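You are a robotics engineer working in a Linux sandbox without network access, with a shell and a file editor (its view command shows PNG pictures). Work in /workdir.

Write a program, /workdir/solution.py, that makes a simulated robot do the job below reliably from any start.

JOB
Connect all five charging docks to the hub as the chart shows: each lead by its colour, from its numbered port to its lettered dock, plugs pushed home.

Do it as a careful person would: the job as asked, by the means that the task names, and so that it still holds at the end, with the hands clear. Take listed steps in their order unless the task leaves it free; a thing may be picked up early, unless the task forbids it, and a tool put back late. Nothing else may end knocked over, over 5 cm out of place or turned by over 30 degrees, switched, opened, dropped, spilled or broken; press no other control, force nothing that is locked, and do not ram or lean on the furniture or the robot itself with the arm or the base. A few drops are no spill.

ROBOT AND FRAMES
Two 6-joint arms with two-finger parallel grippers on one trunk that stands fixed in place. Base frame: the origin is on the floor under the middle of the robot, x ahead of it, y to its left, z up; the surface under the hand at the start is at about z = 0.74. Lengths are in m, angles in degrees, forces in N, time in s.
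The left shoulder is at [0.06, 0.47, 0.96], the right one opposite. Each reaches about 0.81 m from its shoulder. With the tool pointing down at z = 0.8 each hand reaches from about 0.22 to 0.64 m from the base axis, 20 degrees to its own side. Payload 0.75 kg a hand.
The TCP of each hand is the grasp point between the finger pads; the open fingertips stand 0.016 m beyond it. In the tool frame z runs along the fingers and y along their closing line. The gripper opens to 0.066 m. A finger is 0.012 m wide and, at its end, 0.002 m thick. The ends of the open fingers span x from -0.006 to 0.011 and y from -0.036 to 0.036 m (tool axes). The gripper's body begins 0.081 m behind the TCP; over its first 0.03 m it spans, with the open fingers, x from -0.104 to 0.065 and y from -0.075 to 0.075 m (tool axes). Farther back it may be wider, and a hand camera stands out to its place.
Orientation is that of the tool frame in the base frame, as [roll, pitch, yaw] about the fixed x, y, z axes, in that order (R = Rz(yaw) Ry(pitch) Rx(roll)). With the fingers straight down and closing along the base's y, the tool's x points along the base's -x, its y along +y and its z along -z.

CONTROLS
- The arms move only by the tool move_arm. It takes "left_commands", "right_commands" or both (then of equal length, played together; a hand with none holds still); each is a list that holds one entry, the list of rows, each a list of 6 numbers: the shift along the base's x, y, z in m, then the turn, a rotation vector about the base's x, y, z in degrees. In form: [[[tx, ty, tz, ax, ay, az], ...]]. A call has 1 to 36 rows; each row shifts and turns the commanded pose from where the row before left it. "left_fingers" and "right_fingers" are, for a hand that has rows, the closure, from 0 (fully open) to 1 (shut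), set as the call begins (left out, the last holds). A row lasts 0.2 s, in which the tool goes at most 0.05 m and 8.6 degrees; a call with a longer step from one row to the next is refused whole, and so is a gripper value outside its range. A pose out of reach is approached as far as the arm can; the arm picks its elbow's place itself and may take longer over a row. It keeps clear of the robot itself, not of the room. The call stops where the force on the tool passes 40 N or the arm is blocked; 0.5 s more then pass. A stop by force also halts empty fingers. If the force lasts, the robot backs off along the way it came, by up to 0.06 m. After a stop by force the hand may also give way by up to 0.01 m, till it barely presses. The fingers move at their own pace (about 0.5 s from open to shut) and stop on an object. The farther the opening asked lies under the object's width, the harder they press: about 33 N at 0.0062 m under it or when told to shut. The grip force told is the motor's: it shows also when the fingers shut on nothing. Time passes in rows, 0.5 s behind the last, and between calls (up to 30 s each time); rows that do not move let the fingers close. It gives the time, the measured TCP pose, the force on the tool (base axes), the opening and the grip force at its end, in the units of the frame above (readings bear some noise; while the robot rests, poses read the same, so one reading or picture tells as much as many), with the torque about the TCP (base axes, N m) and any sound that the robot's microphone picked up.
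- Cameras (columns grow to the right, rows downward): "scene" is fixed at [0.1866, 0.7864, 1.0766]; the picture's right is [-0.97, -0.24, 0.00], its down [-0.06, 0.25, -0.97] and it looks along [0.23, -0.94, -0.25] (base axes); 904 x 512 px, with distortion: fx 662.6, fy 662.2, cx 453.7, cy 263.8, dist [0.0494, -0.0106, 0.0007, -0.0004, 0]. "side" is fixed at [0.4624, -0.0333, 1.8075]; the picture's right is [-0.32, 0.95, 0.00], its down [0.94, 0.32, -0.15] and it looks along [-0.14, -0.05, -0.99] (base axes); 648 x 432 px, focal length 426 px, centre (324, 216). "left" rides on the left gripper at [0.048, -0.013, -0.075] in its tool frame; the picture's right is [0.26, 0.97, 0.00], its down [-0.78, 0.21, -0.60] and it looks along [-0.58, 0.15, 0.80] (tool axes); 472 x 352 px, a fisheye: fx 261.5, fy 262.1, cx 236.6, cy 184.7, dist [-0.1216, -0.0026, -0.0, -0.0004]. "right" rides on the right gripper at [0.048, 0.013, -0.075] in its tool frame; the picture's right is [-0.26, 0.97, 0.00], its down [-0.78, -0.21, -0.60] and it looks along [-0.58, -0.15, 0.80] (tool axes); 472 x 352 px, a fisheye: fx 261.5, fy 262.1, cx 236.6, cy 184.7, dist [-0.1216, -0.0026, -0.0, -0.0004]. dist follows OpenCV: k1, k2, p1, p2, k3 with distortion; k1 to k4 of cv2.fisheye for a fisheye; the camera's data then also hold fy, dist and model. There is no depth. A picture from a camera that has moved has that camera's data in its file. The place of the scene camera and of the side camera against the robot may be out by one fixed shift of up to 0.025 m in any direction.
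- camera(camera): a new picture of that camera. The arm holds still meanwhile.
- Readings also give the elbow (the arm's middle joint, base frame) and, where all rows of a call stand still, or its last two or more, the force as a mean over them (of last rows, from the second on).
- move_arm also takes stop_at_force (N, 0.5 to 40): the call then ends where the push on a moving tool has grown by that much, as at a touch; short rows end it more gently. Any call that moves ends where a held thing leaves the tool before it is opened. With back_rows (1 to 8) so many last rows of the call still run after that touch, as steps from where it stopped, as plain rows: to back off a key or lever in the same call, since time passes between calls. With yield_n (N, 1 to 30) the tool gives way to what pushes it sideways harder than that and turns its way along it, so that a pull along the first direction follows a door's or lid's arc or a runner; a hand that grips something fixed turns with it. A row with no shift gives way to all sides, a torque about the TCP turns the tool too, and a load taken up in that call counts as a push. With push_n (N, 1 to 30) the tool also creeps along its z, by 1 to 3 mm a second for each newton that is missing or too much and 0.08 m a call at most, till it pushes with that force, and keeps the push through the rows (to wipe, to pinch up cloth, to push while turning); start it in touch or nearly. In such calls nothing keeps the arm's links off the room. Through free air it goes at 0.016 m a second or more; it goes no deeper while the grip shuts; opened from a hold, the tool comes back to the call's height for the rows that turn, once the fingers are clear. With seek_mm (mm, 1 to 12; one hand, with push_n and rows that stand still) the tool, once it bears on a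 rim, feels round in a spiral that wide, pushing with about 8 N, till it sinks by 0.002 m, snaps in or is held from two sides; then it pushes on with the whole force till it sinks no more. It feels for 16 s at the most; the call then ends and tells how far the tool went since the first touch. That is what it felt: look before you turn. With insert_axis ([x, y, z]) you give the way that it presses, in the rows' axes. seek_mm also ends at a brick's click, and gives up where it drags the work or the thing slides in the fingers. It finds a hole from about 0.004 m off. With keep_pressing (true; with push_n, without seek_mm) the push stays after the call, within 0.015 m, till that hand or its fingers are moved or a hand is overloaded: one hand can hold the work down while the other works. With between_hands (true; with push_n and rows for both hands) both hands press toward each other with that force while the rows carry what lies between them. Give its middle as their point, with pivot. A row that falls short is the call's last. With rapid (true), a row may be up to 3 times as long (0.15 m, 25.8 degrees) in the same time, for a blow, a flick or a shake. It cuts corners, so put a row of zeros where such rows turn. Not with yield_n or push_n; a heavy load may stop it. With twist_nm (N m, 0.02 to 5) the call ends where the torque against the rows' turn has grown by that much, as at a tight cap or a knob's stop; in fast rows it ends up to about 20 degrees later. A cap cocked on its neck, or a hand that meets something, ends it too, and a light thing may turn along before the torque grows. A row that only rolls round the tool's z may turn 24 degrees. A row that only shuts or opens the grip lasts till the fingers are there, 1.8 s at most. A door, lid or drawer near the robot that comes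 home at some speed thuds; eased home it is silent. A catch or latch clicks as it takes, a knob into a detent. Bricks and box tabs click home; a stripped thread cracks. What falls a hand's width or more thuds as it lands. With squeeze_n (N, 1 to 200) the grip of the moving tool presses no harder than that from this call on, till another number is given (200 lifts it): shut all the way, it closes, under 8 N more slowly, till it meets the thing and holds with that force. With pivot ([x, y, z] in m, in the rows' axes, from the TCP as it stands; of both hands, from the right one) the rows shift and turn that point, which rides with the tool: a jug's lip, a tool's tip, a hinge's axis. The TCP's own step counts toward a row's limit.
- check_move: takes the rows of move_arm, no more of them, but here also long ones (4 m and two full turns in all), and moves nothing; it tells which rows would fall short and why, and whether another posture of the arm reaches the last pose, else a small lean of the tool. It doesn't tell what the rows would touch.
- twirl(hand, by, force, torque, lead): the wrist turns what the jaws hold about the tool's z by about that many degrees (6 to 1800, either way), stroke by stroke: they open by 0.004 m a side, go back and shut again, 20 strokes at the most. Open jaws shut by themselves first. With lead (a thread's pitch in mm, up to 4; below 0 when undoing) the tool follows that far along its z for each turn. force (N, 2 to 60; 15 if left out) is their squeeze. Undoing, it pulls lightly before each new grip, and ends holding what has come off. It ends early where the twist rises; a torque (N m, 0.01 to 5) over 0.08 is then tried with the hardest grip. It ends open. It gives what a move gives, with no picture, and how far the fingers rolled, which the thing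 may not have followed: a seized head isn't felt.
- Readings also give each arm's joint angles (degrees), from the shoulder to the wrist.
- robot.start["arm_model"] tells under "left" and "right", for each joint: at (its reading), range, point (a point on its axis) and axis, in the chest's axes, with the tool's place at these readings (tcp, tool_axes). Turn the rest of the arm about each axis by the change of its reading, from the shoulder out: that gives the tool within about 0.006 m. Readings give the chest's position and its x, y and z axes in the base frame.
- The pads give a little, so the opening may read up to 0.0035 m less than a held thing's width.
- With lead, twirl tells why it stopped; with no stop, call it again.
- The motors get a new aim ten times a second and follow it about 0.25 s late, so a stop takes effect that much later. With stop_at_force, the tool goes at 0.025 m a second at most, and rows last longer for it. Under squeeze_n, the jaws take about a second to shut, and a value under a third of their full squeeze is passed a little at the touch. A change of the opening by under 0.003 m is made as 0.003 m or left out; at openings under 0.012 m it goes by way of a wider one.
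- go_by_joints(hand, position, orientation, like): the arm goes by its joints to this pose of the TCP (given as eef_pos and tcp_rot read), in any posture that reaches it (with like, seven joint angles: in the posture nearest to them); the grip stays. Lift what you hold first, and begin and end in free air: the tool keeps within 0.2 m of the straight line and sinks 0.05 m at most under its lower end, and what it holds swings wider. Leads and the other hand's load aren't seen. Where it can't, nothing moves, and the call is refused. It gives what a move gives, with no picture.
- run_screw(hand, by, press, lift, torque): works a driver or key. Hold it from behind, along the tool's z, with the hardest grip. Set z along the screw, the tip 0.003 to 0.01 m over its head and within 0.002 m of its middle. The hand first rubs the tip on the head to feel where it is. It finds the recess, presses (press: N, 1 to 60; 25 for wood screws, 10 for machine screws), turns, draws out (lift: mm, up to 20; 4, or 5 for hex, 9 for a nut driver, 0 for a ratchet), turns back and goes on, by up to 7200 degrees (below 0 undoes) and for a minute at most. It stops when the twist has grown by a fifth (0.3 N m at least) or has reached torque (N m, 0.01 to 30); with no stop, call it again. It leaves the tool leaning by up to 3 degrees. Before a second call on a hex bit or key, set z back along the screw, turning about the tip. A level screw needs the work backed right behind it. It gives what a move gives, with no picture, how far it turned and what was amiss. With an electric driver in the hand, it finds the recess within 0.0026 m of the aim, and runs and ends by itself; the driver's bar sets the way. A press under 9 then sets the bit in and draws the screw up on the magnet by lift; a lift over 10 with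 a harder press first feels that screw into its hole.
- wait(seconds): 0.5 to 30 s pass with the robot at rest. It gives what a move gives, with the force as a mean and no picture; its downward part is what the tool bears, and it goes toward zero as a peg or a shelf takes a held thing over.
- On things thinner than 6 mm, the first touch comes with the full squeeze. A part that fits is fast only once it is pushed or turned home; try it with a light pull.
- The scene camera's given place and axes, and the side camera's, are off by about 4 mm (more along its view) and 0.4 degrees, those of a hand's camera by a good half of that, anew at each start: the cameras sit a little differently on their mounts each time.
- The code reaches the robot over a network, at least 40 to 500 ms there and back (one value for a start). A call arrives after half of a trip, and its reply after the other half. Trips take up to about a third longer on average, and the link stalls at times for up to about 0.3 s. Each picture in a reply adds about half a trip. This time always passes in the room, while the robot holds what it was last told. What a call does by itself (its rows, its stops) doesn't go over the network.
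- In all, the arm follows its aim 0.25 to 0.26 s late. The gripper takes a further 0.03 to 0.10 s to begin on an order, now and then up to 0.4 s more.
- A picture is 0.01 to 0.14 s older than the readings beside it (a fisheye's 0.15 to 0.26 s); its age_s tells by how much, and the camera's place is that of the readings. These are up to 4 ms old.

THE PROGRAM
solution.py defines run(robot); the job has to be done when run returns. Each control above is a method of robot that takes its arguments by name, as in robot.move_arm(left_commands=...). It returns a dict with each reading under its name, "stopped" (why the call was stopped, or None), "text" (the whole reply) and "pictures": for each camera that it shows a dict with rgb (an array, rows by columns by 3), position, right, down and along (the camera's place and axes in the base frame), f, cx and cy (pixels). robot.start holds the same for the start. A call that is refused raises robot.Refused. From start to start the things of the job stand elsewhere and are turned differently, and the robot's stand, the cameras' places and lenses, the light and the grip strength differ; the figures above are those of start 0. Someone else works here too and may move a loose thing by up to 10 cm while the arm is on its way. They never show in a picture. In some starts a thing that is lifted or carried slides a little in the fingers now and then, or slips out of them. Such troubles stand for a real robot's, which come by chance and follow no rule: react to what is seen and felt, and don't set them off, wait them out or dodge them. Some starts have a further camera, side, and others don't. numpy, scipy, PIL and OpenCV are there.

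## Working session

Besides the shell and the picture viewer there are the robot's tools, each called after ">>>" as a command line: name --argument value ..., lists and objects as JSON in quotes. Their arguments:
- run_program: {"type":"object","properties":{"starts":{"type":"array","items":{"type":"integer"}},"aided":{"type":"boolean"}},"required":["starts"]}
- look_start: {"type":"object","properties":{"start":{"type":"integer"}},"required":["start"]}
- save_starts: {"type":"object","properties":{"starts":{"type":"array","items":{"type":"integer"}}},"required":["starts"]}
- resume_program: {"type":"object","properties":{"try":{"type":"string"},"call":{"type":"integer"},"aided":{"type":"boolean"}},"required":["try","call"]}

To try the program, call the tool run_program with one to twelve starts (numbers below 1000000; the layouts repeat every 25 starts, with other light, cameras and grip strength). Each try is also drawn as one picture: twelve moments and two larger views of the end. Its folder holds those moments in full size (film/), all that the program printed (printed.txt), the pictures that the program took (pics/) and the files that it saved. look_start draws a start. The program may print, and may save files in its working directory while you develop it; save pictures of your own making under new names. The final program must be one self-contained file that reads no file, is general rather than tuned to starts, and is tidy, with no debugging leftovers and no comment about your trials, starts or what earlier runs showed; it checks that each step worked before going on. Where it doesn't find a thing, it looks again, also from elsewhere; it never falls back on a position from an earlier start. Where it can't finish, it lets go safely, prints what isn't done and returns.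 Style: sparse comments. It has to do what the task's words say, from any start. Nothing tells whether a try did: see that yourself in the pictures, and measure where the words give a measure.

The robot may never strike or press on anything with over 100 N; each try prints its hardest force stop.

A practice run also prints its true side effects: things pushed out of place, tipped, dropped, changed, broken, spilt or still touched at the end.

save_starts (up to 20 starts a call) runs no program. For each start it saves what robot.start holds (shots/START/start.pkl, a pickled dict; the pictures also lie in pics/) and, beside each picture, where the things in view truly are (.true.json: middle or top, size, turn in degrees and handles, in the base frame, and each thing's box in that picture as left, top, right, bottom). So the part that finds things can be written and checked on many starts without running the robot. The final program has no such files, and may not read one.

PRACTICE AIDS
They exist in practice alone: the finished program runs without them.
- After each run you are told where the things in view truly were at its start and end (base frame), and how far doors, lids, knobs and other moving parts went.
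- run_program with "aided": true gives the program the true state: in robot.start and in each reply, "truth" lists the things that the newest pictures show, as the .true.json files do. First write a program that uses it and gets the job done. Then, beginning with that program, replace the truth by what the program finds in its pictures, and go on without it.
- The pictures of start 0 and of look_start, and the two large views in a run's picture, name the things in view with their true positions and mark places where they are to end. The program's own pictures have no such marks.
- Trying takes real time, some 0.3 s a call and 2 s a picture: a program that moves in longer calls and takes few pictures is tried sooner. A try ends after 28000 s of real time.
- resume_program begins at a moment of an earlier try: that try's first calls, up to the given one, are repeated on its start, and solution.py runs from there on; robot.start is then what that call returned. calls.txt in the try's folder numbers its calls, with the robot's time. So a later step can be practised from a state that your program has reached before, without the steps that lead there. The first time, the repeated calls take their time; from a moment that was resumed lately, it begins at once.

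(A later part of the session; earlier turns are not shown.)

```bash
cd /workdir; cat src/d_bench.py src/f_read.py; cat lib.py dev.py; bash lg.sh 044_start284 | head -60
```

```text
# ---------------------------------------------------------------- hub and docks

def box_edges(low, high, polarity):
    edges, ends = [], np.array([low, high])
    for along in range(3):
        first, second = (along + 1) % 3, (along + 2) % 3
        for i, j in np.ndindex(2, 2):
            line = ends.copy()
            line[:, first], line[:, second] = ends[i, first], ends[j, second]
            faces = np.eye(3)[[first, second]] * [[2 * i - 1], [2 * j - 1]]
            count = int((high[along] - low[along]) / (5 * MM))
            edges.append(straight_edge(*line, count, -polarity * faces.sum(0), faces))
    return edges


class Hub:
    """The hub's shape, from the foot of its front's middle."""
    LOW, HIGH = np.array([[0, -97, 0], [74, 97, 55]]) * MM
    SOCKETS = np.array([(0, 36 * k, 32.1) for k in (2, 1, 0, -1, -2)]) * MM
    BODIES = [box(LOW, HIGH)]
    LABELS, LABEL_PLACES = "12345", [((20.5, 0, 22.9), X, 26), ((0, 0, 14), Z, 13.2)]
    KIND = "flat"

    @classmethod
    def edges(cls):
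        edges = box_edges(cls.LOW, cls.HIGH, -1)
        for socket in cls.SOCKETS:
            corners = socket + np.array([(0, 1, 1), (0, 1, -1), (0, -1, -1), (0, -1, 1)]) * (0, 6.9 * MM, 3.1 * MM)
            edges += [straight_edge(corners[k - 1], corners[k], 3 if k % 2 else 5, 0, -X, line=True) for k in range(4)]
        return np.concatenate(edges)


class Dock:
    """A dock's shape with its battery, from the foot of its front's middle."""
    LOW, HIGH = np.array([[0, -25.6, 0], [63.3, 25.6, 50.2]]) * MM
    SOCKETS = np.array([(0, 0, 32.4)]) * MM
    BODIES = [box(LOW, HIGH), box((40, -7, 50), (54, 7, 100)) * MM]
    LABELS, LABEL_PLACES = "ABCDE", [((18.5, 0, 17.8), X, 23), ((0, 0, -21.1), Z, 14.6)]
    KIND = "round"

    @classmethod
    def edges(cls):
        edges = box_edges(cls.LOW, cls.HIGH, 1)
        for angle in np.arange(12) * 30 * DEG:
            outward = rot(angle * X) @ Y
            point, tangent = cls.SOCKETS[0] + 2.9 * MM * outward, np.cross(X, outward) * MM
            edges.append(straight_edge(point - tangent, point + tangent, 1, outward, -X))
        battery = np.array([(47, 0, 58), (47, 0, 98)]) * MM
        return np.concatenate(edges + [straight_edge(*battery, 5, side, 0, 7 * MM) for side in (Y, -Y)])


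class Bench:
    """A Kalman filter over where the hub and docks stand and how each hand's true pose differs from its reading.

    For each arm it holds joint offsets, flex under gravity, a shift of the base and a part that changes with posture.
    """
    OFFSETS, FLEX, BASE, LOCAL = slice(0, 6), slice(6, 9), slice(9, 12), slice(12, 18)
    SPREAD = np.r_[np.radians([1.5, 1.5, 2, 3, 3, 3.5, 0.7, 0.7, 0.7]), np.full(3, 3 * MM),
                   np.radians([0.2, 0.25, 0.3, 0.5, 0.5, 0.5])]
    SIZE = len(SPREAD)

    def __init__(self, arms):
        self.first = {arm: k * self.SIZE for k, arm in enumerate(arms)}
        self.state, self.cov = np.zeros(2 * self.SIZE), np.diag(np.tile(self.SPREAD, 2) ** 2)
        self.last_q = {arm: arm.q for arm in arms}
        self.parts, self.edges = [], np.zeros(0, EDGE)

    def places(self, state=None):
        flat = (self.state if state is None else state)[2 * self.SIZE:].reshape(-1, 2)
        return np.c_[flat, np.full(len(flat), TABLE)]

    def front(self):
        return self.places()[:, 0].min()

    def bodies(self):
        return [body + place for part, place in zip(self.parts, self.places()) for body in part.BODIES]

    def tool(self, arm, q, state=None):
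        """The tool's true pose at the read joint angles, and its Jacobian by the arm's part of the state."""
        own = (self.state if state is None else state)[self.first[arm]:][:self.SIZE]
        flex = np.zeros((6, 3))
        flex[[1, 2, 4], [0, 1, 2]] = arm.chain.forward(q)[1][2, [1, 2, 4]] / [0.4, 0.4, 0.15]
        pose, jacobian = arm.chain.forward(q + own[self.OFFSETS] + flex @ own[self.FLEX] + own[self.LOCAL])
        return shifted(pose, own[self.BASE]), np.c_[jacobian, jacobian @ flex, np.eye(6, 3), jacobian]

    def true(self, arm):
        return self.tool(arm, arm.q)[0]

    def reading_for(self, arm, pose):
        """What the arm reads when its tool truly has this pose."""
        q = arm.chain.solve(pose, arm.rest)
        for _ in range(3):
            reading = twisted(arm.chain.forward(q)[0], twist(self.tool(arm, q)[0], pose))
            q = arm.chain.solve(reading, q)
        return reading

    def camera(self, view, state):
        """Sets the view's pose; gives the Jacobian of that pose by the state."""
        tool, by_own = self.tool(view.arm, view.q, state)
        view.pose = tool @ view.arm.mount
        jacobian = np.zeros((6, len(state)))
        by_own[:3] += np.cross(by_own[3:].T, view.eye - tool[:3, 3]).T
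        jacobian[:, self.first[view.arm]:][:, :self.SIZE] = by_own
        return jacobian

    def advance(self, view):
        """Lets the posture-bound part of the error fade with the way that the arm has come."""
        kept = np.exp(-np.linalg.norm(view.q - self.last_q[view.arm]) / 1.2 - 0.015)
        self.last_q[view.arm] = view.q
        local = np.arange(self.SIZE)[self.LOCAL] + self.first[view.arm]
        self.state[local] *= kept
        self.cov[local] *= kept
        self.cov[:, local] *= kept
        self.cov[local, local] += (1 - kept ** 2) * self.SPREAD[self.LOCAL] ** 2
        self.camera(view, self.state)

    def visible(self, view, edges, places):
        """The edges in sight, as they lie in the room."""
        edges = edges.copy()
        edges["point"] += places[edges["part"]]
        sight = unit(view.eye - edges["point"])
        sideways = unit(edges["bright"] - sight * (sight * edges["bright"]).sum(1, keepdims=True)) * [1, 1, 0]
        edges["point"] += edges["radius"][:, None] * unit(sideways)
        facing = (edges["faces"] @ sight[..., None])[..., 0]
        on_face = (edges["faces"][:, 0] == edges["faces"][:, 1]).all(1)
        seen = np.where(on_face, facing[:, 0] > 0.3, (facing.prod(1) < 0) & (facing.max(1) > 0.15))
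        seen = (seen | (edges["radius"] > 0)) & view.shows(edges["point"])
        for part, place in zip(self.parts, places):
            hits = (np.array([part.LOW + MM, part.HIGH - MM])[:, None] + place - edges["point"]) / (sight + 1e-12)
            seen &= hits.min(0).max(1) > np.minimum(hits.max(0).min(1), np.where(hits.max(0).min(1) > 0, 9, -9))
        return edges[seen]

    def guesses(self, view, count, tries):
        """States drawn from the filter's belief whose edges fall best on the picture's gradients."""
        by_state = self.camera(view, self.state)
        edges = self.visible(view, self.edges[~self.edges["line"]], self.places())
        if len(edges) < 6:
            return []
        edges = edges[::len(edges) // 150 + 1]
        normal = view.normals(edges["point"], edges["tangent"], edges["bright"])[1]
        root, dice = np.linalg.cholesky(self.cov), np.random.default_rng(0)
        draws = 1.3 * dice.standard_normal((tries, len(self.state)))
        for sigma, keep in ((4, 40), (2.5, 40), (1.5, 0)):
            changes = draws @ root.T
            twists, shifts = changes @ by_state.T, changes[:, 2 * self.SIZE:].reshape(len(draws), -1, 2)
            points = edges["point"] - view.eye - twists[:, None, :3]
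            points[..., :2] += shifts[:, edges["part"]]
            uv = view.pixels(points @ (Rotation.from_rotvec(twists[:, 3:]).as_matrix() @ view.pose[:3, :3]))
            order = np.argsort(-(sample(view.slopes(sigma), uv) * normal).sum((1, 2)))
            if keep:
                jitter = min(0.6, sigma / np.sqrt(uv.var(0).mean()))
                draws = np.repeat(draws[order[:keep]], 25, 0)
                draws += jitter * dice.standard_normal(draws.shape) * (np.arange(len(draws)) % 25 > 0)[:, None]
        chosen = []
        for index in order:
            if len(chosen) < count and all(np.abs(uv[index] - uv[other]).mean() > 2.5 for other in chosen):
                chosen.append(index)
        return list(self.state + changes[chosen])

    def align(self, view, state, reaches):
        """Fits the state to the edges near it; gives its score, the state, its information and the edges' weights."""
        prior = np.linalg.inv(self.cov)
        for reach in reaches:
            self.camera(view, state)
            start = self.places(state)
            edges = self.visible(view, self.edges, start)
            if len(edges) < 6:
                return -np.inf, state, prior, edges, np.zeros(len(edges))
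            target, normal, strength = view.match(edges, reach)
            for _ in range(3):
                by_state = self.camera(view, state)
                points = edges["point"] + (self.places(state) - start)[edges["part"]]
                residual, gradient = view.misfit(points, target, normal)
                jacobian = np.c_[-gradient, np.cross(gradient, points - view.eye)] @ by_state
                for axis in range(2):
                    jacobian[np.arange(len(edges)), 2 * self.SIZE + 2 * edges["part"] + axis] = gradient[:, axis]
                weight = strength * robust(residual, 0.6 * reach)
                information = prior + (jacobian.T * weight) @ jacobian
                state = state - np.linalg.solve(information, jacobian.T @ (weight * residual) + prior @ (state - self.state))
        return weight.sum() - 0.5 * (state - self.state) @ prior @ (state - self.state), state, information, edges, weight

    def track(self, view, count=3, tries=1000, needed=0.3):
        """Corrects the filter and the view's pose by the picture, if enough of the newest part or of all fits."""
        starts = [self.state] + (self.guesses(view, count, tries) if count else [])
        fits = [self.align(view, state, (5, 3, 2, 1.5)) for state in starts]
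        score, state, information, edges, _ = max(fits, key=itemgetter(0))
        view.fit = score / max(len(edges), 1)  # dev
        if score > max(8, needed * len(edges)):
            self.state, self.cov = state, np.linalg.inv((information + information.T) / 2)
            view.tracked = True
        self.camera(view, self.state)
        return view.tracked

    def add(self, part, place, spread):
        edges = part.edges()
        edges["part"] = len(self.parts)
        self.parts, self.edges = self.parts + [part], np.concatenate([self.edges, edges])
        self.state, self.cov = np.r_[self.state, place[:2]], np.pad(self.cov, (0, 2))
        self.cov[-2:, -2:] = np.diag(np.square(spread))

    def drop(self, index):
        kept = np.delete(np.arange(len(self.state)), 2 * (self.SIZE + index) + np.arange(2))
        self.state, self.cov = self.state[kept], self.cov[np.ix_(kept, kept)]
        self.parts, self.edges = self.parts[:index] + self.parts[index + 1:], self.edges[self.edges["part"] != index]
        self.edges["part"] -= self.edges["part"] > index

    def find_hub(self, view):
        before = self.parts, self.edges, self.state, self.cov
        ahead = view.eye + 0.28 * unit(view.pose[:3, 2] * [1, 1, 0])
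        self.add(Hub, ahead, (0.03, 0.08))
        if not self.track(view, 8, 12000, 0.45):
            self.parts, self.edges, self.state, self.cov = before

    def find_docks(self, view):
        """Looks along the hub's row for docks that are not known yet."""
        grid = np.mgrid[-0.03:0.031:0.005, -0.55:0.55:0.003, 0:1].reshape(3, -1).T + self.places()[0]
        edges = Dock.edges()
        points = grid[:, None] + edges["point"] + edges["radius"][:, None] * edges["bright"]
        facing = np.einsum("gei,eki->gek", view.eye - points, edges["faces"])
        uv, normal = view.normals(points.reshape(-1, 3), *(np.tile(edges[key], (len(grid), 1)) for key in ("tangent", "bright")))
        agreement = (sample(view.slopes(1.5), uv) * normal).sum(1).reshape(len(grid), -1)
        frontal = np.abs(grid[:, 1] - view.eye[1]) < 0.8 * (grid[:, 0] - view.eye[0])
        scores = (agreement * (facing.prod(2) <= 0)).sum(1) * view.shows(grid + Dock.SOCKETS[0]) * frontal
        for _ in range(7):
            for part, place in zip(self.parts, self.places()):
                scores[np.abs(grid[:, 1] - place[1]) < part.HIGH[1] + 1.2 * Dock.HIGH[1]] = 0
            best = scores.argmax()
            if len(self.parts) > len(Dock.LABELS) or scores[best] < 4:
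                return
            scores[np.abs(grid[:, 1] - grid[best, 1]) < 0.012] = 0
            before = self.parts, self.edges, self.state, self.cov
            self.add(Dock, grid[best], (0.008, 0.005))
            *_, state, information, seen, weight = self.align(view, self.state, (4, 3, 2, 1.5))
            own = seen["part"] == len(self.parts) - 1
            hole = own & (seen["faces"] == -X).all((1, 2))
            labels = label_scores(view, Dock, self.places(state)[-1] + Dock.SOCKETS[0])
            note("  dock", own.sum(), weight[own].mean() if own.any() else 0, weight[hole].sum(), max([fit.max() for fit, _ in labels] + [0]), self.places(state)[-1] - self.places(state)[0])  # dev
            if own.sum() > 30 and weight[own].mean() > 0.35 and weight[hole].sum() > 5 and any(
                    fit.max() > 0.55 for fit, _ in labels):
                self.state, self.cov = state, np.linalg.inv((information + information.T) / 2)
            else:
                self.parts, self.edges, self.state, self.cov = before
            self.camera(view, self.state)


# ---------------------------------------------------------------- labels and chart

GLYPH = 20


def glyph_stencil(char, height):
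    canvas = np.zeros((160, 160), np.uint8)
    cv2.putText(canvas, char, (30, 120), cv2.FONT_HERSHEY_SIMPLEX, 4, 255, 15)
    left, top, wide, high = cv2.boundingRect(canvas)
    if char == "1":
        canvas[top + high - 15:top + high, left:left + 2 * wide - 16] = 255
        wide = 2 * wide - 16
    size = round(height * (0.7 if char.isdigit() else 1.1 * wide / high)), height
    stencil = cv2.resize(canvas[top:top + high, left:left + wide], size, interpolation=cv2.INTER_AREA)
    return blur(np.pad(stencil, ((2, 2), (2 + (height - size[0]) // 2,) * 2)).astype(np.float32), 1)


def glyph_scores(patch, alphabet):
    """How well each character fits a patch; digits are light on dark, letters dark on light."""
    patch = np.float32(patch if alphabet.isdigit() else -patch)
    return np.array([max(cv2.matchTemplate(patch, glyph_stencil(char, GLYPH + change), cv2.TM_CCOEFF_NORMED).max()
                         for change in (-2, 0, 2)) for char in alphabet])


PATCH = np.moveaxis(np.mgrid[-16:17, -16:17], 0, -1) / GLYPH


def label_scores(view, part, socket):
    """The scores of the label on top of and on the front of a socket, where in sight, each with its weight."""
    results = []
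    for (place, up, height), face in zip(part.LABEL_PLACES, (Z, -X)):
        centre = socket + np.array(place) * MM
        points = centre - height * MM * (PATCH[..., :1] * up + PATCH[..., 1:] * Y)
        sight = view.eye - centre
        rows = height * MM * view.focal[0] * (sight @ face) / (sight @ sight)
        if rows > 6 and view.shows(points[3:-3, 5:-5]).all():
            results.append((glyph_scores(sample(view.grey, view.project(points)), part.LABELS), min(rows, 15)))
    return results


def assignment(scores):
    """The best one-to-one choice of a column for each row, or None unless it is clearly the best."""
    rows, columns = linear_sum_assignment(scores, maximize=True)
    chosen = scores[rows, columns]
    swaps = chosen[:, None] + chosen - scores[:, columns] - scores[:, columns].T + np.eye(len(rows))
    note("swaps", swaps.min(), np.unravel_index(swaps.argmin(), swaps.shape), np.sort(chosen)[1])  # dev
    return columns if np.sort(chosen)[1] > 0.45 and swaps.min() > 0.08 else None


def chart_bars(view, depth):
    """The view redrawn on an upright plane, and the two ends of each coloured bar in it."""
    z, y = np.mgrid[1.1:0.76:-MM, 0.6:-0.6:-MM]
    uv = view.project(np.dstack([np.full(y.shape, depth), y, z]))
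    rgb, valid = sample(view.rgb, uv), sample(view.free, uv) > 0.99
    neutral, bars = np.median(rgb[valid][::11], axis=0), {}
    for colour in ("red", "yellow", "green", "blue"):
        mask = np.uint8((likeness(rgb, neutral, colour) > 0.9) & valid)
        count, labels, stats, _ = cv2.connectedComponentsWithStats(mask)
        long = [k for k in range(1, count) if stats[k, 2] > 100 and 4 < stats[k, 4] / stats[k, 2] < 20]
        if long:
            points = np.argwhere(labels == max(long, key=lambda k: stats[k, 4]))[:, ::-1]
            middle = points.mean(0)
            way = np.linalg.svd(points - middle, full_matrices=False)[2][0]
            way *= np.sign(way[0])
            bars[colour] = middle + np.outer(np.percentile((points - middle) @ way, [0.5, 99.5]), way)
    return rgb, bars


def read_chart(view, depth):
    """For each colour the port's number and the dock's letter, or None if this view does not tell."""
    rgb, bars = chart_bars(view, depth)
    if len(bars) < 4:
        return None
    pitch, length, readings = 31, 200, []
    for white in range(5):
        colours = sorted(bars, key=lambda colour: bars[colour][:, 1].mean())
        colours.insert(white, "white")
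        seen = np.concatenate([bars[colour] for colour in colours if colour in bars])
        drawn = np.array([(50.0 + u, pitch * (row + 1)) for row in range(5) if row != white for u in (0, length)])
        warp = cv2.findHomography(seen, drawn)[0]
        if warp is None or np.abs(cv2.perspectiveTransform(seen[None], warp)[0] - drawn).max() > 2.5:
            continue
        sheet = cv2.warpPerspective(np.sqrt(rgb.mean(2)), warp, (length + 100, 6 * pitch))
        tables = [np.array([glyph_scores(cv2.getRectSubPix(sheet, (31, 29), (column, pitch * (row + 1))), part.LABELS)
                            for row in range(5)]) for part, column in ((Hub, 33), (Dock, length + 70))]
        ports, docks = map(assignment, tables)
        if ports is not None and docks is not None:
            readings.append({colour: (Hub.LABELS[port], Dock.LABELS[dock]) for colour, port, dock in zip(colours, ports, docks)})
    return readings[0] if len(readings) == 1 else None
import pickle,time,sys,glob,re
for f in sorted(glob.glob(__import__('os').environ.get('SRC','/workdir/src')+'/[a-z]_*.py')): exec(compile(open(f).read(),f,'exec'))
np.set_printoptions(precision=1,suppress=True,linewidth=200)
def note(*a): pass
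def keep(*a): pass
def mark(*a): pass
class Rb: pass
OFF={0:-.05,1:-.05,16:-.05,23:-.05,9:-.1,10:.05,20:.05,12:.1,18:.1}
def load(run): return pickle.load(open(glob.glob(f'/workdir/runs/{run}*/log.pkl')[0] if not run[-1].isdigit() or '_' not in run else f'/workdir/runs/{run}/log.pkl','rb'))
def getview(d):
    v=View(d['pic'],d['mount']); v.free[v.cover(fingers(np.eye(4),d['width']),3)]=0; v.pose=d['pose']; v.tracked=d['tracked']; v.q=d['q']; return v
def draw(d,k=1.0,crop=None,txt='',marks=True):
    v=getview(d); im=cv2.resize(v.rgb[...,::-1],None,fx=k,fy=k,interpolation=cv2.INTER_CUBIC); im=(np.clip(im/255,0,1)**0.75*255).astype(np.uint8)
    for c,kind,pose in d['marks']*marks:
        for u in v.project(np.vstack([contour(v,SHAPES[kind],pose)[0],transform(pose,SHAPES[kind].tip)])): cv2.circle(im,((u+0.5)*k-0.5).round().astype(int),0 if k<2 else 1,(255,0,255),-1)
    if crop: im=im[int(crop[1]*k):int(crop[3]*k),int(crop[0]*k):int(crop[2]*k)]
    im=np.ascontiguousarray(im[::-1,::-1]); cv2.putText(im,str(txt),(4,16),0,0.55,(0,255,255),2); return im
def show(ims,n=3,name='b'):
    ims=list(ims); ims+= [ims[0]*0]*(-len(ims)%n)
    cv2.imwrite(f'/workdir/v/{name}.png',np.vstack([np.hstack(ims[k:k+n]) for k in range(0,len(ims),n)]))
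def plugtruth(d): return {tuple(t['name'].split()[:2]):t for t in d['truth'] or [] if 'plug' in t['name']}
def getplan(d):
    v=getview(d); pl=d['places']; st=[b+p for part,p in zip([Hub]+[Dock]*5,pl) for b in part.BODIES]; return Plan(v,pl[:,0].min(),st)


import pickle, time, traceback
np.set_printoptions(precision=1, suppress=True, linewidth=200)
DEV = dict(views=[], calls=0, time=0, over=[])
LIMIT = 1250


LOG = open("notes.txt", "w")
plain_print = print


def note(*words):
    plain_print(*[round(w, 1) if isinstance(w, float) else w for w in words], flush=True, file=LOG)


def print(*words):
    note("##", *words)
    plain_print(f"{DEV['time']:.0f}", *words)


def overtime():
    return DEV["time"] > LIMIT


def overhead():
    try:
        rgb = DEV["robot"].camera(camera="side")["pictures"]["side"]["rgb"]
    except Exception:
        return
    DEV["calls"] += 1
    DEV["over"].append(rgb)
    note(f"      [over {len(DEV['over']) - 1}]")


def keep(work, view):
    view.index = len(DEV["views"])
    note(f"      [view {view.index} call {DEV['calls']} t {DEV['time']:.0f} {view.arm.side} fit {view.fit:.2f}]")
    DEV["views"].append(dict(pic=DEV["pic"], truth=DEV["truth"], side=view.arm.side, q=view.q, pose=view.pose, mount=view.arm.mount,
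                             width=view.arm.width, tracked=view.tracked, state=work.bench.state.copy(), cov=work.bench.cov.astype(np.float32),
                             places=work.bench.places(), marks=[], home=[(p.colour, p.kind) for p in work.plugs if p.home],
                             seen={(p.colour, p.kind): p.seen.pose for p in work.plugs if p.seen}, neutral=work.neutral.get(view.arm)))


def mark(view, plug, pose):
    DEV["views"][view.index]["marks"].append((plug.colour, plug.kind, pose))


class Spy:
    def __init__(self, robot):
        self.robot, self.start, self.Refused = robot, robot.start, robot.Refused
        DEV["robot"] = robot

    def camera(self, camera):
        reply = self.robot.camera(camera=camera)
        DEV["pic"], DEV["truth"] = reply["pictures"][camera], reply.get("truth")
        DEV["calls"] += 1
        return reply

    def go_by_joints(self, **options):
        print("      !! go_by_joints")
        return self.robot.go_by_joints(**options)

    def move_arm(self, **options):
        reply = self.robot.move_arm(**options)
        DEV["calls"] += 1
        DEV["time"] = reply.get("time", 0)
        for line in reply["text"].splitlines():
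            if "heard" in line and "snap" not in line or "out of reach" in line:
                print("      !!", line)
        if reply.get("stopped"):
            side = "left" if "left_commands" in options else "right"
            note("      STOP", DEV["calls"], side, reply["stopped"], np.array(reply[side + "_eef_pos"]) * 1000, reply[side + "_joint angles"], reply[side + "_wrist_force"])
        return reply


plain_run = run


def run(robot):
    try:
        plain_run(Spy(robot))
    except Exception:
        traceback.print_exc()
        print(traceback.format_exc())
    start = {k: v for k, v in robot.start.items()}
    pickle.dump(dict(views=DEV["views"], start=start, over=DEV["over"]), open("log.pkl", "wb"))
    print("calls", DEV["calls"], "time", DEV["time"], "cpu", time.process_time())
== 044_start284

## the hub, the docks and the chart could not all be made out
## not done: rf is not home
## not done: rr is not home
## not done: yf is not home
## not done: yr is not home
## not done: gf is not home
## not done: gr is not home
## not done: bf is not home
## not done: br is not home
## not done: wf is not home
## not done: wr is not home
## calls 79 time 139.9 cpu 37.6
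```

```bash
cd /workdir; cat runs/044_start284/notes.txt | cut -c1-170 | head -90; cat src/j_job.py
```

```text
      [view 0 call 6 t 10 left fit 0.63]
  dock 86 0.7 9.8 0.8834662 [-0.   0.2  0. ]
  dock 86 0.7 10.5 0.9436588 [-0.   0.3  0. ]
  dock 57 0.0 0.1 0.29098722 [-0.   0.4  0. ]
  dock 46 0.1 4.9 0.081338376 [0.  0.3 0. ]
      [view 1 call 8 t 14 left fit 0.71]
swaps 0.0 (np.int64(0), np.int64(4)) 0.65575445
swaps 0.2 (np.int64(0), np.int64(1)) 0.8588514
swaps 0.3 (np.int64(2), np.int64(4)) 0.7837713
swaps 0.3 (np.int64(2), np.int64(3)) 0.8888323
      [view 2 call 10 t 17 left fit 0.58]
  dock 47 0.1 3.5 0 [0.  0.3 0. ]
      [view 3 call 12 t 21 left fit 0.59]
  dock 86 0.2 4.8 0.0883715 [0.  0.4 0. ]
  dock 64 0.1 0.1 0.4593988 [-0.   0.4  0. ]
  dock 69 0.0 0.1 0.481109 [0.  0.4 0. ]
  dock 64 0.0 0.4 0.54450804 [-0.   0.4  0. ]
      [view 4 call 14 t 24 left fit 0.59]
  dock 54 0.1 0.0 0.42228198 [0.  0.5 0. ]
  dock 64 0.1 0.0 0.47536793 [0.  0.5 0. ]
  dock 30 0.1 0.1 0 [-0.   0.4  0. ]
      [view 5 call 17 t 30 right fit 0.51]
  dock 44 0.3 2.8 0.1044091 [ 0.  -0.1  0. ]
  dock 39 0.2 0.0 0.42823732 [ 0.  -0.1  0. ]
      [view 6 call 19 t 33 right fit 0.52]
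      [view 7 call 21 t 36 right fit 0.46]
  dock 64 0.6 11.3 0.91043043 [-0.  -0.1  0. ]
  dock 70 0.1 0.4 0.5104885 [ 0.  -0.2  0. ]
  dock 58 0.2 1.4 0 [ 0.  -0.2  0. ]
      [view 8 call 23 t 40 right fit 0.41]
  dock 86 0.6 10.8 0.90541685 [-0.  -0.2  0. ]
  dock 86 0.5 11.4 0.82036835 [-0.  -0.3  0. ]
labels [74. 87. 78. 80. 69. 88. 72. 82. 43. 43. 75. 83. 61. 89. 69. 84. 73. 88. 71. 80.]
swaps 0.0 (np.int64(1), np.int64(4)) 0.8
      [view 9 call 26 t 46 left fit 0.60]
      [view 10 call 28 t 48 left fit 0.61]
      [view 11 call 30 t 52 left fit 0.62]
      [view 12 call 32 t 55 left fit 0.67]
      [view 13 call 35 t 60 right fit 0.51]
      [view 14 call 37 t 63 right fit 0.45]
      [view 15 call 39 t 67 right fit 0.46]
      [view 16 call 41 t 70 right fit 0.49]
labels [75. 86. 78. 81. 70. 88. 72. 82. 42. 44. 76. 84. 60. 91. 69. 85. 73. 88. 71. 83.]
swaps 0.0 (np.int64(1), np.int64(4)) 0.8
      [view 17 call 44 t 78 left fit 0.59]
      [view 18 call 46 t 80 left fit 0.59]
      [view 19 call 48 t 84 left fit 0.58]
      [view 20 call 50 t 87 left fit 0.61]
      [view 21 call 53 t 93 right fit 0.50]
      [view 22 call 55 t 96 right fit 0.51]
      [view 23 call 57 t 100 right fit 0.45]
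      [view 24 call 59 t 103 right fit 0.49]
labels [75. 86. 77. 80. 70. 88. 71. 82. 42. 45. 76. 84. 60. 91. 69. 85. 73. 88. 70. 81.]
swaps 0.0 (np.int64(1), np.int64(4)) 0.8
      [view 25 call 62 t 109 left fit 0.74]
      [view 26 call 64 t 112 left fit 0.71]
      [view 27 call 66 t 116 left fit 0.61]
      [view 28 call 68 t 119 left fit 0.62]
      [view 29 call 71 t 125 right fit 0.51]
      [view 30 call 73 t 128 right fit 0.52]
      [view 31 call 75 t 131 right fit 0.51]
      [view 32 call 77 t 135 right fit 0.52]
labels [75. 86. 77. 80. 70. 88. 71. 83. 40. 43. 76. 84. 60. 91. 68. 84. 73. 88. 71. 83.]
swaps 0.0 (np.int64(1), np.int64(4)) 0.8
## the hub, the docks and the chart could not all be made out
## not done: the red lead's flat plug is not home
## not done: the red lead's round plug is not home
## not done: the yellow lead's flat plug is not home
## not done: the yellow lead's round plug is not home
## not done: the green lead's flat plug is not home
## not done: the green lead's round plug is not home
## not done: the blue lead's flat plug is not home
## not done: the blue lead's round plug is not home
## not done: the white lead's flat plug is not home
## not done: the white lead's round plug is not home
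## calls 79 time 139.9 cpu 37.6


# ---------------------------------------------------------------- the job

class Job(Workplace):
    def __init__(self, robot):
        super().__init__(robot)
        self.upper, self.known_inserters, self.known_takers = {}, {}, {}

    def errands(self, plug):
        return [Errand(self, arm, plug, pitch) for pitch in PITCHES for arm in self.arms]

    def inserters(self, plug):
        if plug not in self.known_inserters:
            self.known_inserters[plug] = [errand for errand in self.errands(plug) if errand.ease_in() > 0.1]
        return self.known_inserters[plug]

    def takers(self, plug):
        """The errands that can take a plug up as it lies: by its body if possible, or else by its cable."""
        def able(errands):
            for errand in errands:
                errand.ease = errand.ease_at(plug.seen.pose)
            return [errand for errand in errands if errand.ease > 0.1]

        if plug.seen and plug not in self.known_takers:
            self.known_takers[plug] = direct = able(self.errands(plug))
            if plug.covered or not direct:
                trail, grips = self.trail(plug, plug.seen.pose), sorted(Tug.GRIPS, key=lambda grip: plug.mishaps[grip[0]])
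                tugs = (able([Tug(self, arm, plug, pitch, trail, index, skew) for pitch in PITCHES for arm in self.arms])
                        for index, skew in grips if self.snags(plug, trail[index]) < 15)
                self.known_takers[plug] = next(filter(None, tugs), direct)
        return self.known_takers.get(plug, [])

    def scan_from(self, x, y, z, pitch):
        arm = max(self.arms, key=lambda arm: arm.sign * y + 0.02 * (arm not in self.parked))
        pose = tool_pose((x, y, z), 0, pitch)
        return self.scan(arm, pose, Arm.OPEN) if self.leeway(arm, pose) > -0.1 else None

    def scan_over(self, x, y):
        self.scan_from(np.clip(x - 0.04, 0.27, 0.36), y, 0.88, 5 * DEG)

    def search(self, plug, looks):
        """Looks for a plug, first near where it was."""
        ys, near = self.bench.places()[:, 1], self.pose_of(plug)[:2, 3]
        stations = [(np.hypot(x + ahead - near[0], y - near[1]), x, y, z, (pitch + 10 * (abs(y) < 0.2)) * DEG)
                    for x, z, pitch, ahead in ((0.33, 0.9, 5, 0.05), (0.26, 0.88, 5, 0.05), (0.4, 0.87, 5, 0.05), (0.23, 0.87, -30, -0.03))
                    for y in np.arange(ys.min() - 0.15 + 0.03 * (plug.failures % 3), ys.max() + 0.2, 0.09)]
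        for _, *station in sorted(stations)[:looks]:
            if not (plug.seen and plug.seen.score > 0.66):
                self.scan_from(*station)

    def trace(self, plug):
        """Takes a plug that does not show to lie where its cable ends, as followed from the lead's other plug."""
        cable = self.cables[plug.colour] > 0.5
        places = Plan.GRID[cable][:, :2]
        if len(places) < 200:
            return
        track, reached = cv2.dilate(np.uint8(cable), np.ones((15, 15))), np.zeros(cable.shape, np.uint8)
        reached[tuple(np.argwhere(cable)[np.linalg.norm(places - self.pose_of(plug.partner)[:2, 3], axis=1).argmin()])] = 1
        rounds = np.zeros(len(places))
        for _ in range(400):
            reached = cv2.dilate(reached, None) & track
            rounds += reached[cable]
        places, rounds = places[rounds > 0], rounds[rounds > 0]
        if np.ptp(rounds) > 60:
            end = places[rounds.argmin()]
            way = unit(end - places[np.linalg.norm(places - end, axis=1) < 0.05].mean(0))
            reach = 0.01 if end[0] < Chain.RAIL[0] + 0.02 else -0.01
            plug.last, plug.covered = plug.shape.lying(*(end + reach * way), np.arctan2(way[1], way[0])), True
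            plug.seen = Sighting(plug.colour, plug.last, Sighting.GUESS, 1, 1 if plug.kind == "flat" else -1)

    def crossings(self, planner, first, second):
        """Looks where two leads cross; gives for each place the lead on top, the place nearest to the plugs first."""
        near = np.array([behind(self.pose_of(end), back) for lead, other in ((first, second), (second, first))
                         for end in lead for back in np.arange(0, 0.19, 0.02)
                         if outside(hull(planner.area(other[0])), behind(self.pose_of(end), back)) < 0.012])
        evidence = {}
        for x, aside in ((0.25, 0), (0.27, 0.045), (0.24, -0.045)) if len(near) > 4 else ():
            plan = self.scan_from(x, near[:, 1].mean() + aside, 0.86, 5 * DEG)
            for place, value in plan.crossings(first[0].colour, second[0].colour) if plan else ():
                if np.linalg.norm(near - place, axis=1).min() < 0.04:
                    place = next((known for known in evidence if np.linalg.norm(place - known) < 0.02), tuple(place))
                    evidence[place] = evidence.get(place, 0) + value
        if len(near) > 4: note("crossing", first[0].colour, second[0].colour, [(round(p[0] * 100), round(p[1] * 100), round(float(v), 2)) for p, v in evidence.items()])  # dev
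        least = np.clip(0.5 * max(map(abs, evidence.values()), default=0), 0.1, 0.6)
        places = sorted(evidence, key=lambda place: sum(self.nearest(lead, place)[0] for lead in (first, second)))
        return [(place, first if evidence[place] > 0 else second) for place in places if abs(evidence[place]) > least]

    def nearest(self, lead, place):
        """The distance of a lead's nearer plug from a place, and that plug."""
        return min(((np.linalg.norm(self.pose_of(end)[:2, 3] - place), end) for end in lead), key=itemgetter(0))

    def sort_out(self, planner, first, second):
        """Finds which of two leads lies on top; where they are hooked together, lifts one off the first crossing."""
        for _ in range(4):
            crossings = self.crossings(planner, first, second)
            if not crossings:
                return
            (front, top), (rear, under) = crossings[0], next((c for c in crossings if c[1] != crossings[0][1]), crossings[0])
            self.upper[frozenset((first[0].colour, second[0].colour))] = under[0].colour
            self.known_takers = {}
            move = under != top and planner.unhook(self.nearest(top, front)[1], self.nearest(under, front)[1], rear)
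            if not move:
                return
            try:
                self.handle(planner, move.errand, move.spot)
            except Trouble as trouble:
                print(trouble)
            overhead()  # dev

    def handle(self, planner, errand, spot):
        """Carries a plug to its socket, or to the pose spot on the table."""
        plug = errand.plug
        note(plug, plug.label, errand.arm.side + "tug" * isinstance(errand, Tug), round(errand.pitch / DEG), "from", plug.seen.place * 1000, round(heading(plug.seen.pose) / DEG), "via", None if spot is None else (spot[:2, 3] * 1000, round(heading(spot) / DEG)))  # dev
        try:
            errand.take()
            planner.note_lift(plug)
            self.cables[plug.colour][:], self.sharpness[:], self.mirages[plug.colour] = 0, 2.2, []
            for other in self.plugs:
                other.covered = False
            if spot is None:
                errand.insert()
            else:
                plug.tried.append(spot[1, 3])
                errand.lay(spot)
        except Trouble as trouble:
            plug.mishaps[errand.way] += trouble.WEIGHT
            if not isinstance(trouble, Moved):
                self.recover(errand)
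            elif plug.covered:
                self.scan_over(*behind(self.pose_of(plug), 0.09))
            raise
        if not plug.partner.home and any(other.seen and planner.lies_under(other, plug) for other in self.plugs):
            self.scan_over(*self.pose_of(plug.partner)[:2, 3])

    def recover(self, errand):
        """Lays a plug that is still in the hand back where it was, or else lifts the empty hand clear."""
        arm, plug, tool = errand.arm, errand.plug, self.bench.true(errand.arm)
        if errand.grasp is not None and errand.origin is not None and errand.holds():
            self.move(arm, shifted(tool, min(0, self.bench.front() - 0.05 - tool[0, 3]) * X), step=0.012, free=False)
            return errand.lay(errand.origin)
        if errand.origin is not None and not plug.home:
            plug.last = errand.shape.lying(*tool[:2, 3], facing(tool))
            plug.home = np.linalg.norm(tool[:3, 3] - self.socket(plug)) < 0.06
        plug.doubted = plug.home
        errand.let_go(Errand.TIGHT_MARGIN)
        self.scan(arm)

    def verify(self, plug):
        """Looks closely whether a plug is home, and presses it in if it stands out."""
        errand = easiest(self.errands(plug), Errand.ease_in)
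        tool, signs = grasp_pose(plug.shape, self.seated(plug), errand.pitch), []
        for back, aside in ((0.02, 0), (0.035, 0.025), (0.01, -0.02)):
            view = self.scan(errand.arm, shifted(backed(tool, back, 0.05), aside * errand.arm.sign * Y), 0.04).view
            gap, signs = self.gap(view, plug), signs + [self.presence(view, plug)]
            if gap is not None and gap < 2.2 * MM:
                break
        plug.doubted, signs = False, [sign for sign in signs if not np.isnan(sign)]
        if gap is None and np.mean(signs or [plug.pressed]) < 0.5:
            plug.home, plug.last = False, self.seated(plug, -0.04)
            raise Trouble(f"{plug} has come out")
        if gap is None:
            gap = 0 if plug.pressed else 3 * MM
        if gap > 2.2 * MM:
            plug.failures += 1
            try:
                errand.push_home(gap)
            except Trouble:
                self.recover(errand)
                raise

    def step(self, planner, plug):
        """Makes the next move toward connecting a plug."""
        for other in self.plugs:
            if not other.home and not other.seen and (other is plug or other.failures < 2):
                self.search(other, 50 if other is plug else 5)
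                other.failures += not other.seen
        if not plug.seen:
            self.trace(plug)
        self.known_takers = {}
        move = planner.next_move()
        if not move:
            plug.seen, plug.tried = None, []
            raise Trouble(f"{plug} cannot be taken up")
        self.handle(planner, move.errand, move.spot)
        overhead()  # dev

    def work_through(self, planner):
        """Goes on till every plug is home or given up; tells whether any had to be moved."""
        moved = False
        for _ in range(80):
            popped = any("pop" in arm.heard for arm in self.arms)
            for arm in self.arms:
                arm.heard.clear()
            for plug in self.plugs:
                plug.doubted, plug.pressed = plug.home and (plug.doubted or popped), plug.pressed and not popped
            doubted = [plug for plug in self.plugs if plug.doubted and not plug.given_up]
            plug = min(doubted, key=lambda plug: self.socket(plug)[1]) if doubted else planner.next_plug()
            if overtime(): return False  # dev
            if plug is None:
                break
            try:
                if doubted:
                    self.verify(plug)
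                else:
                    moved = True
                    self.step(planner, plug)
            except Trouble as trouble:
                print(trouble)
                plug.failures += trouble.WEIGHT
        return moved

    def connect(self):
        """Connects the leads, then looks over all plugs again till nothing is left to put right."""
        for plug in self.plugs:
            self.search(plug, 6)
        planner = Planner(self)
        for first, second in itertools.combinations(planner.leads, 2):
            self.sort_out(planner, first, second)
        self.work_through(planner)
        for _ in range(3):
            for plug in self.plugs:
                plug.doubted, plug.failures = plug.home, min(plug.failures, Plug.PATIENCE / 2)
            if not self.work_through(planner):
                return


def run(robot):
    job = Job(robot)
    try:
        job.survey()
        job.connect()
    except Trouble as trouble:
        print(trouble)
    for arm in job.arms:
        try:
            job.park(arm)
        except Trouble as trouble:
            print(trouble)
    for plug in job.plugs:
        if not plug.home or plug.doubted:
            print(f"not done: {plug} is not home")
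```

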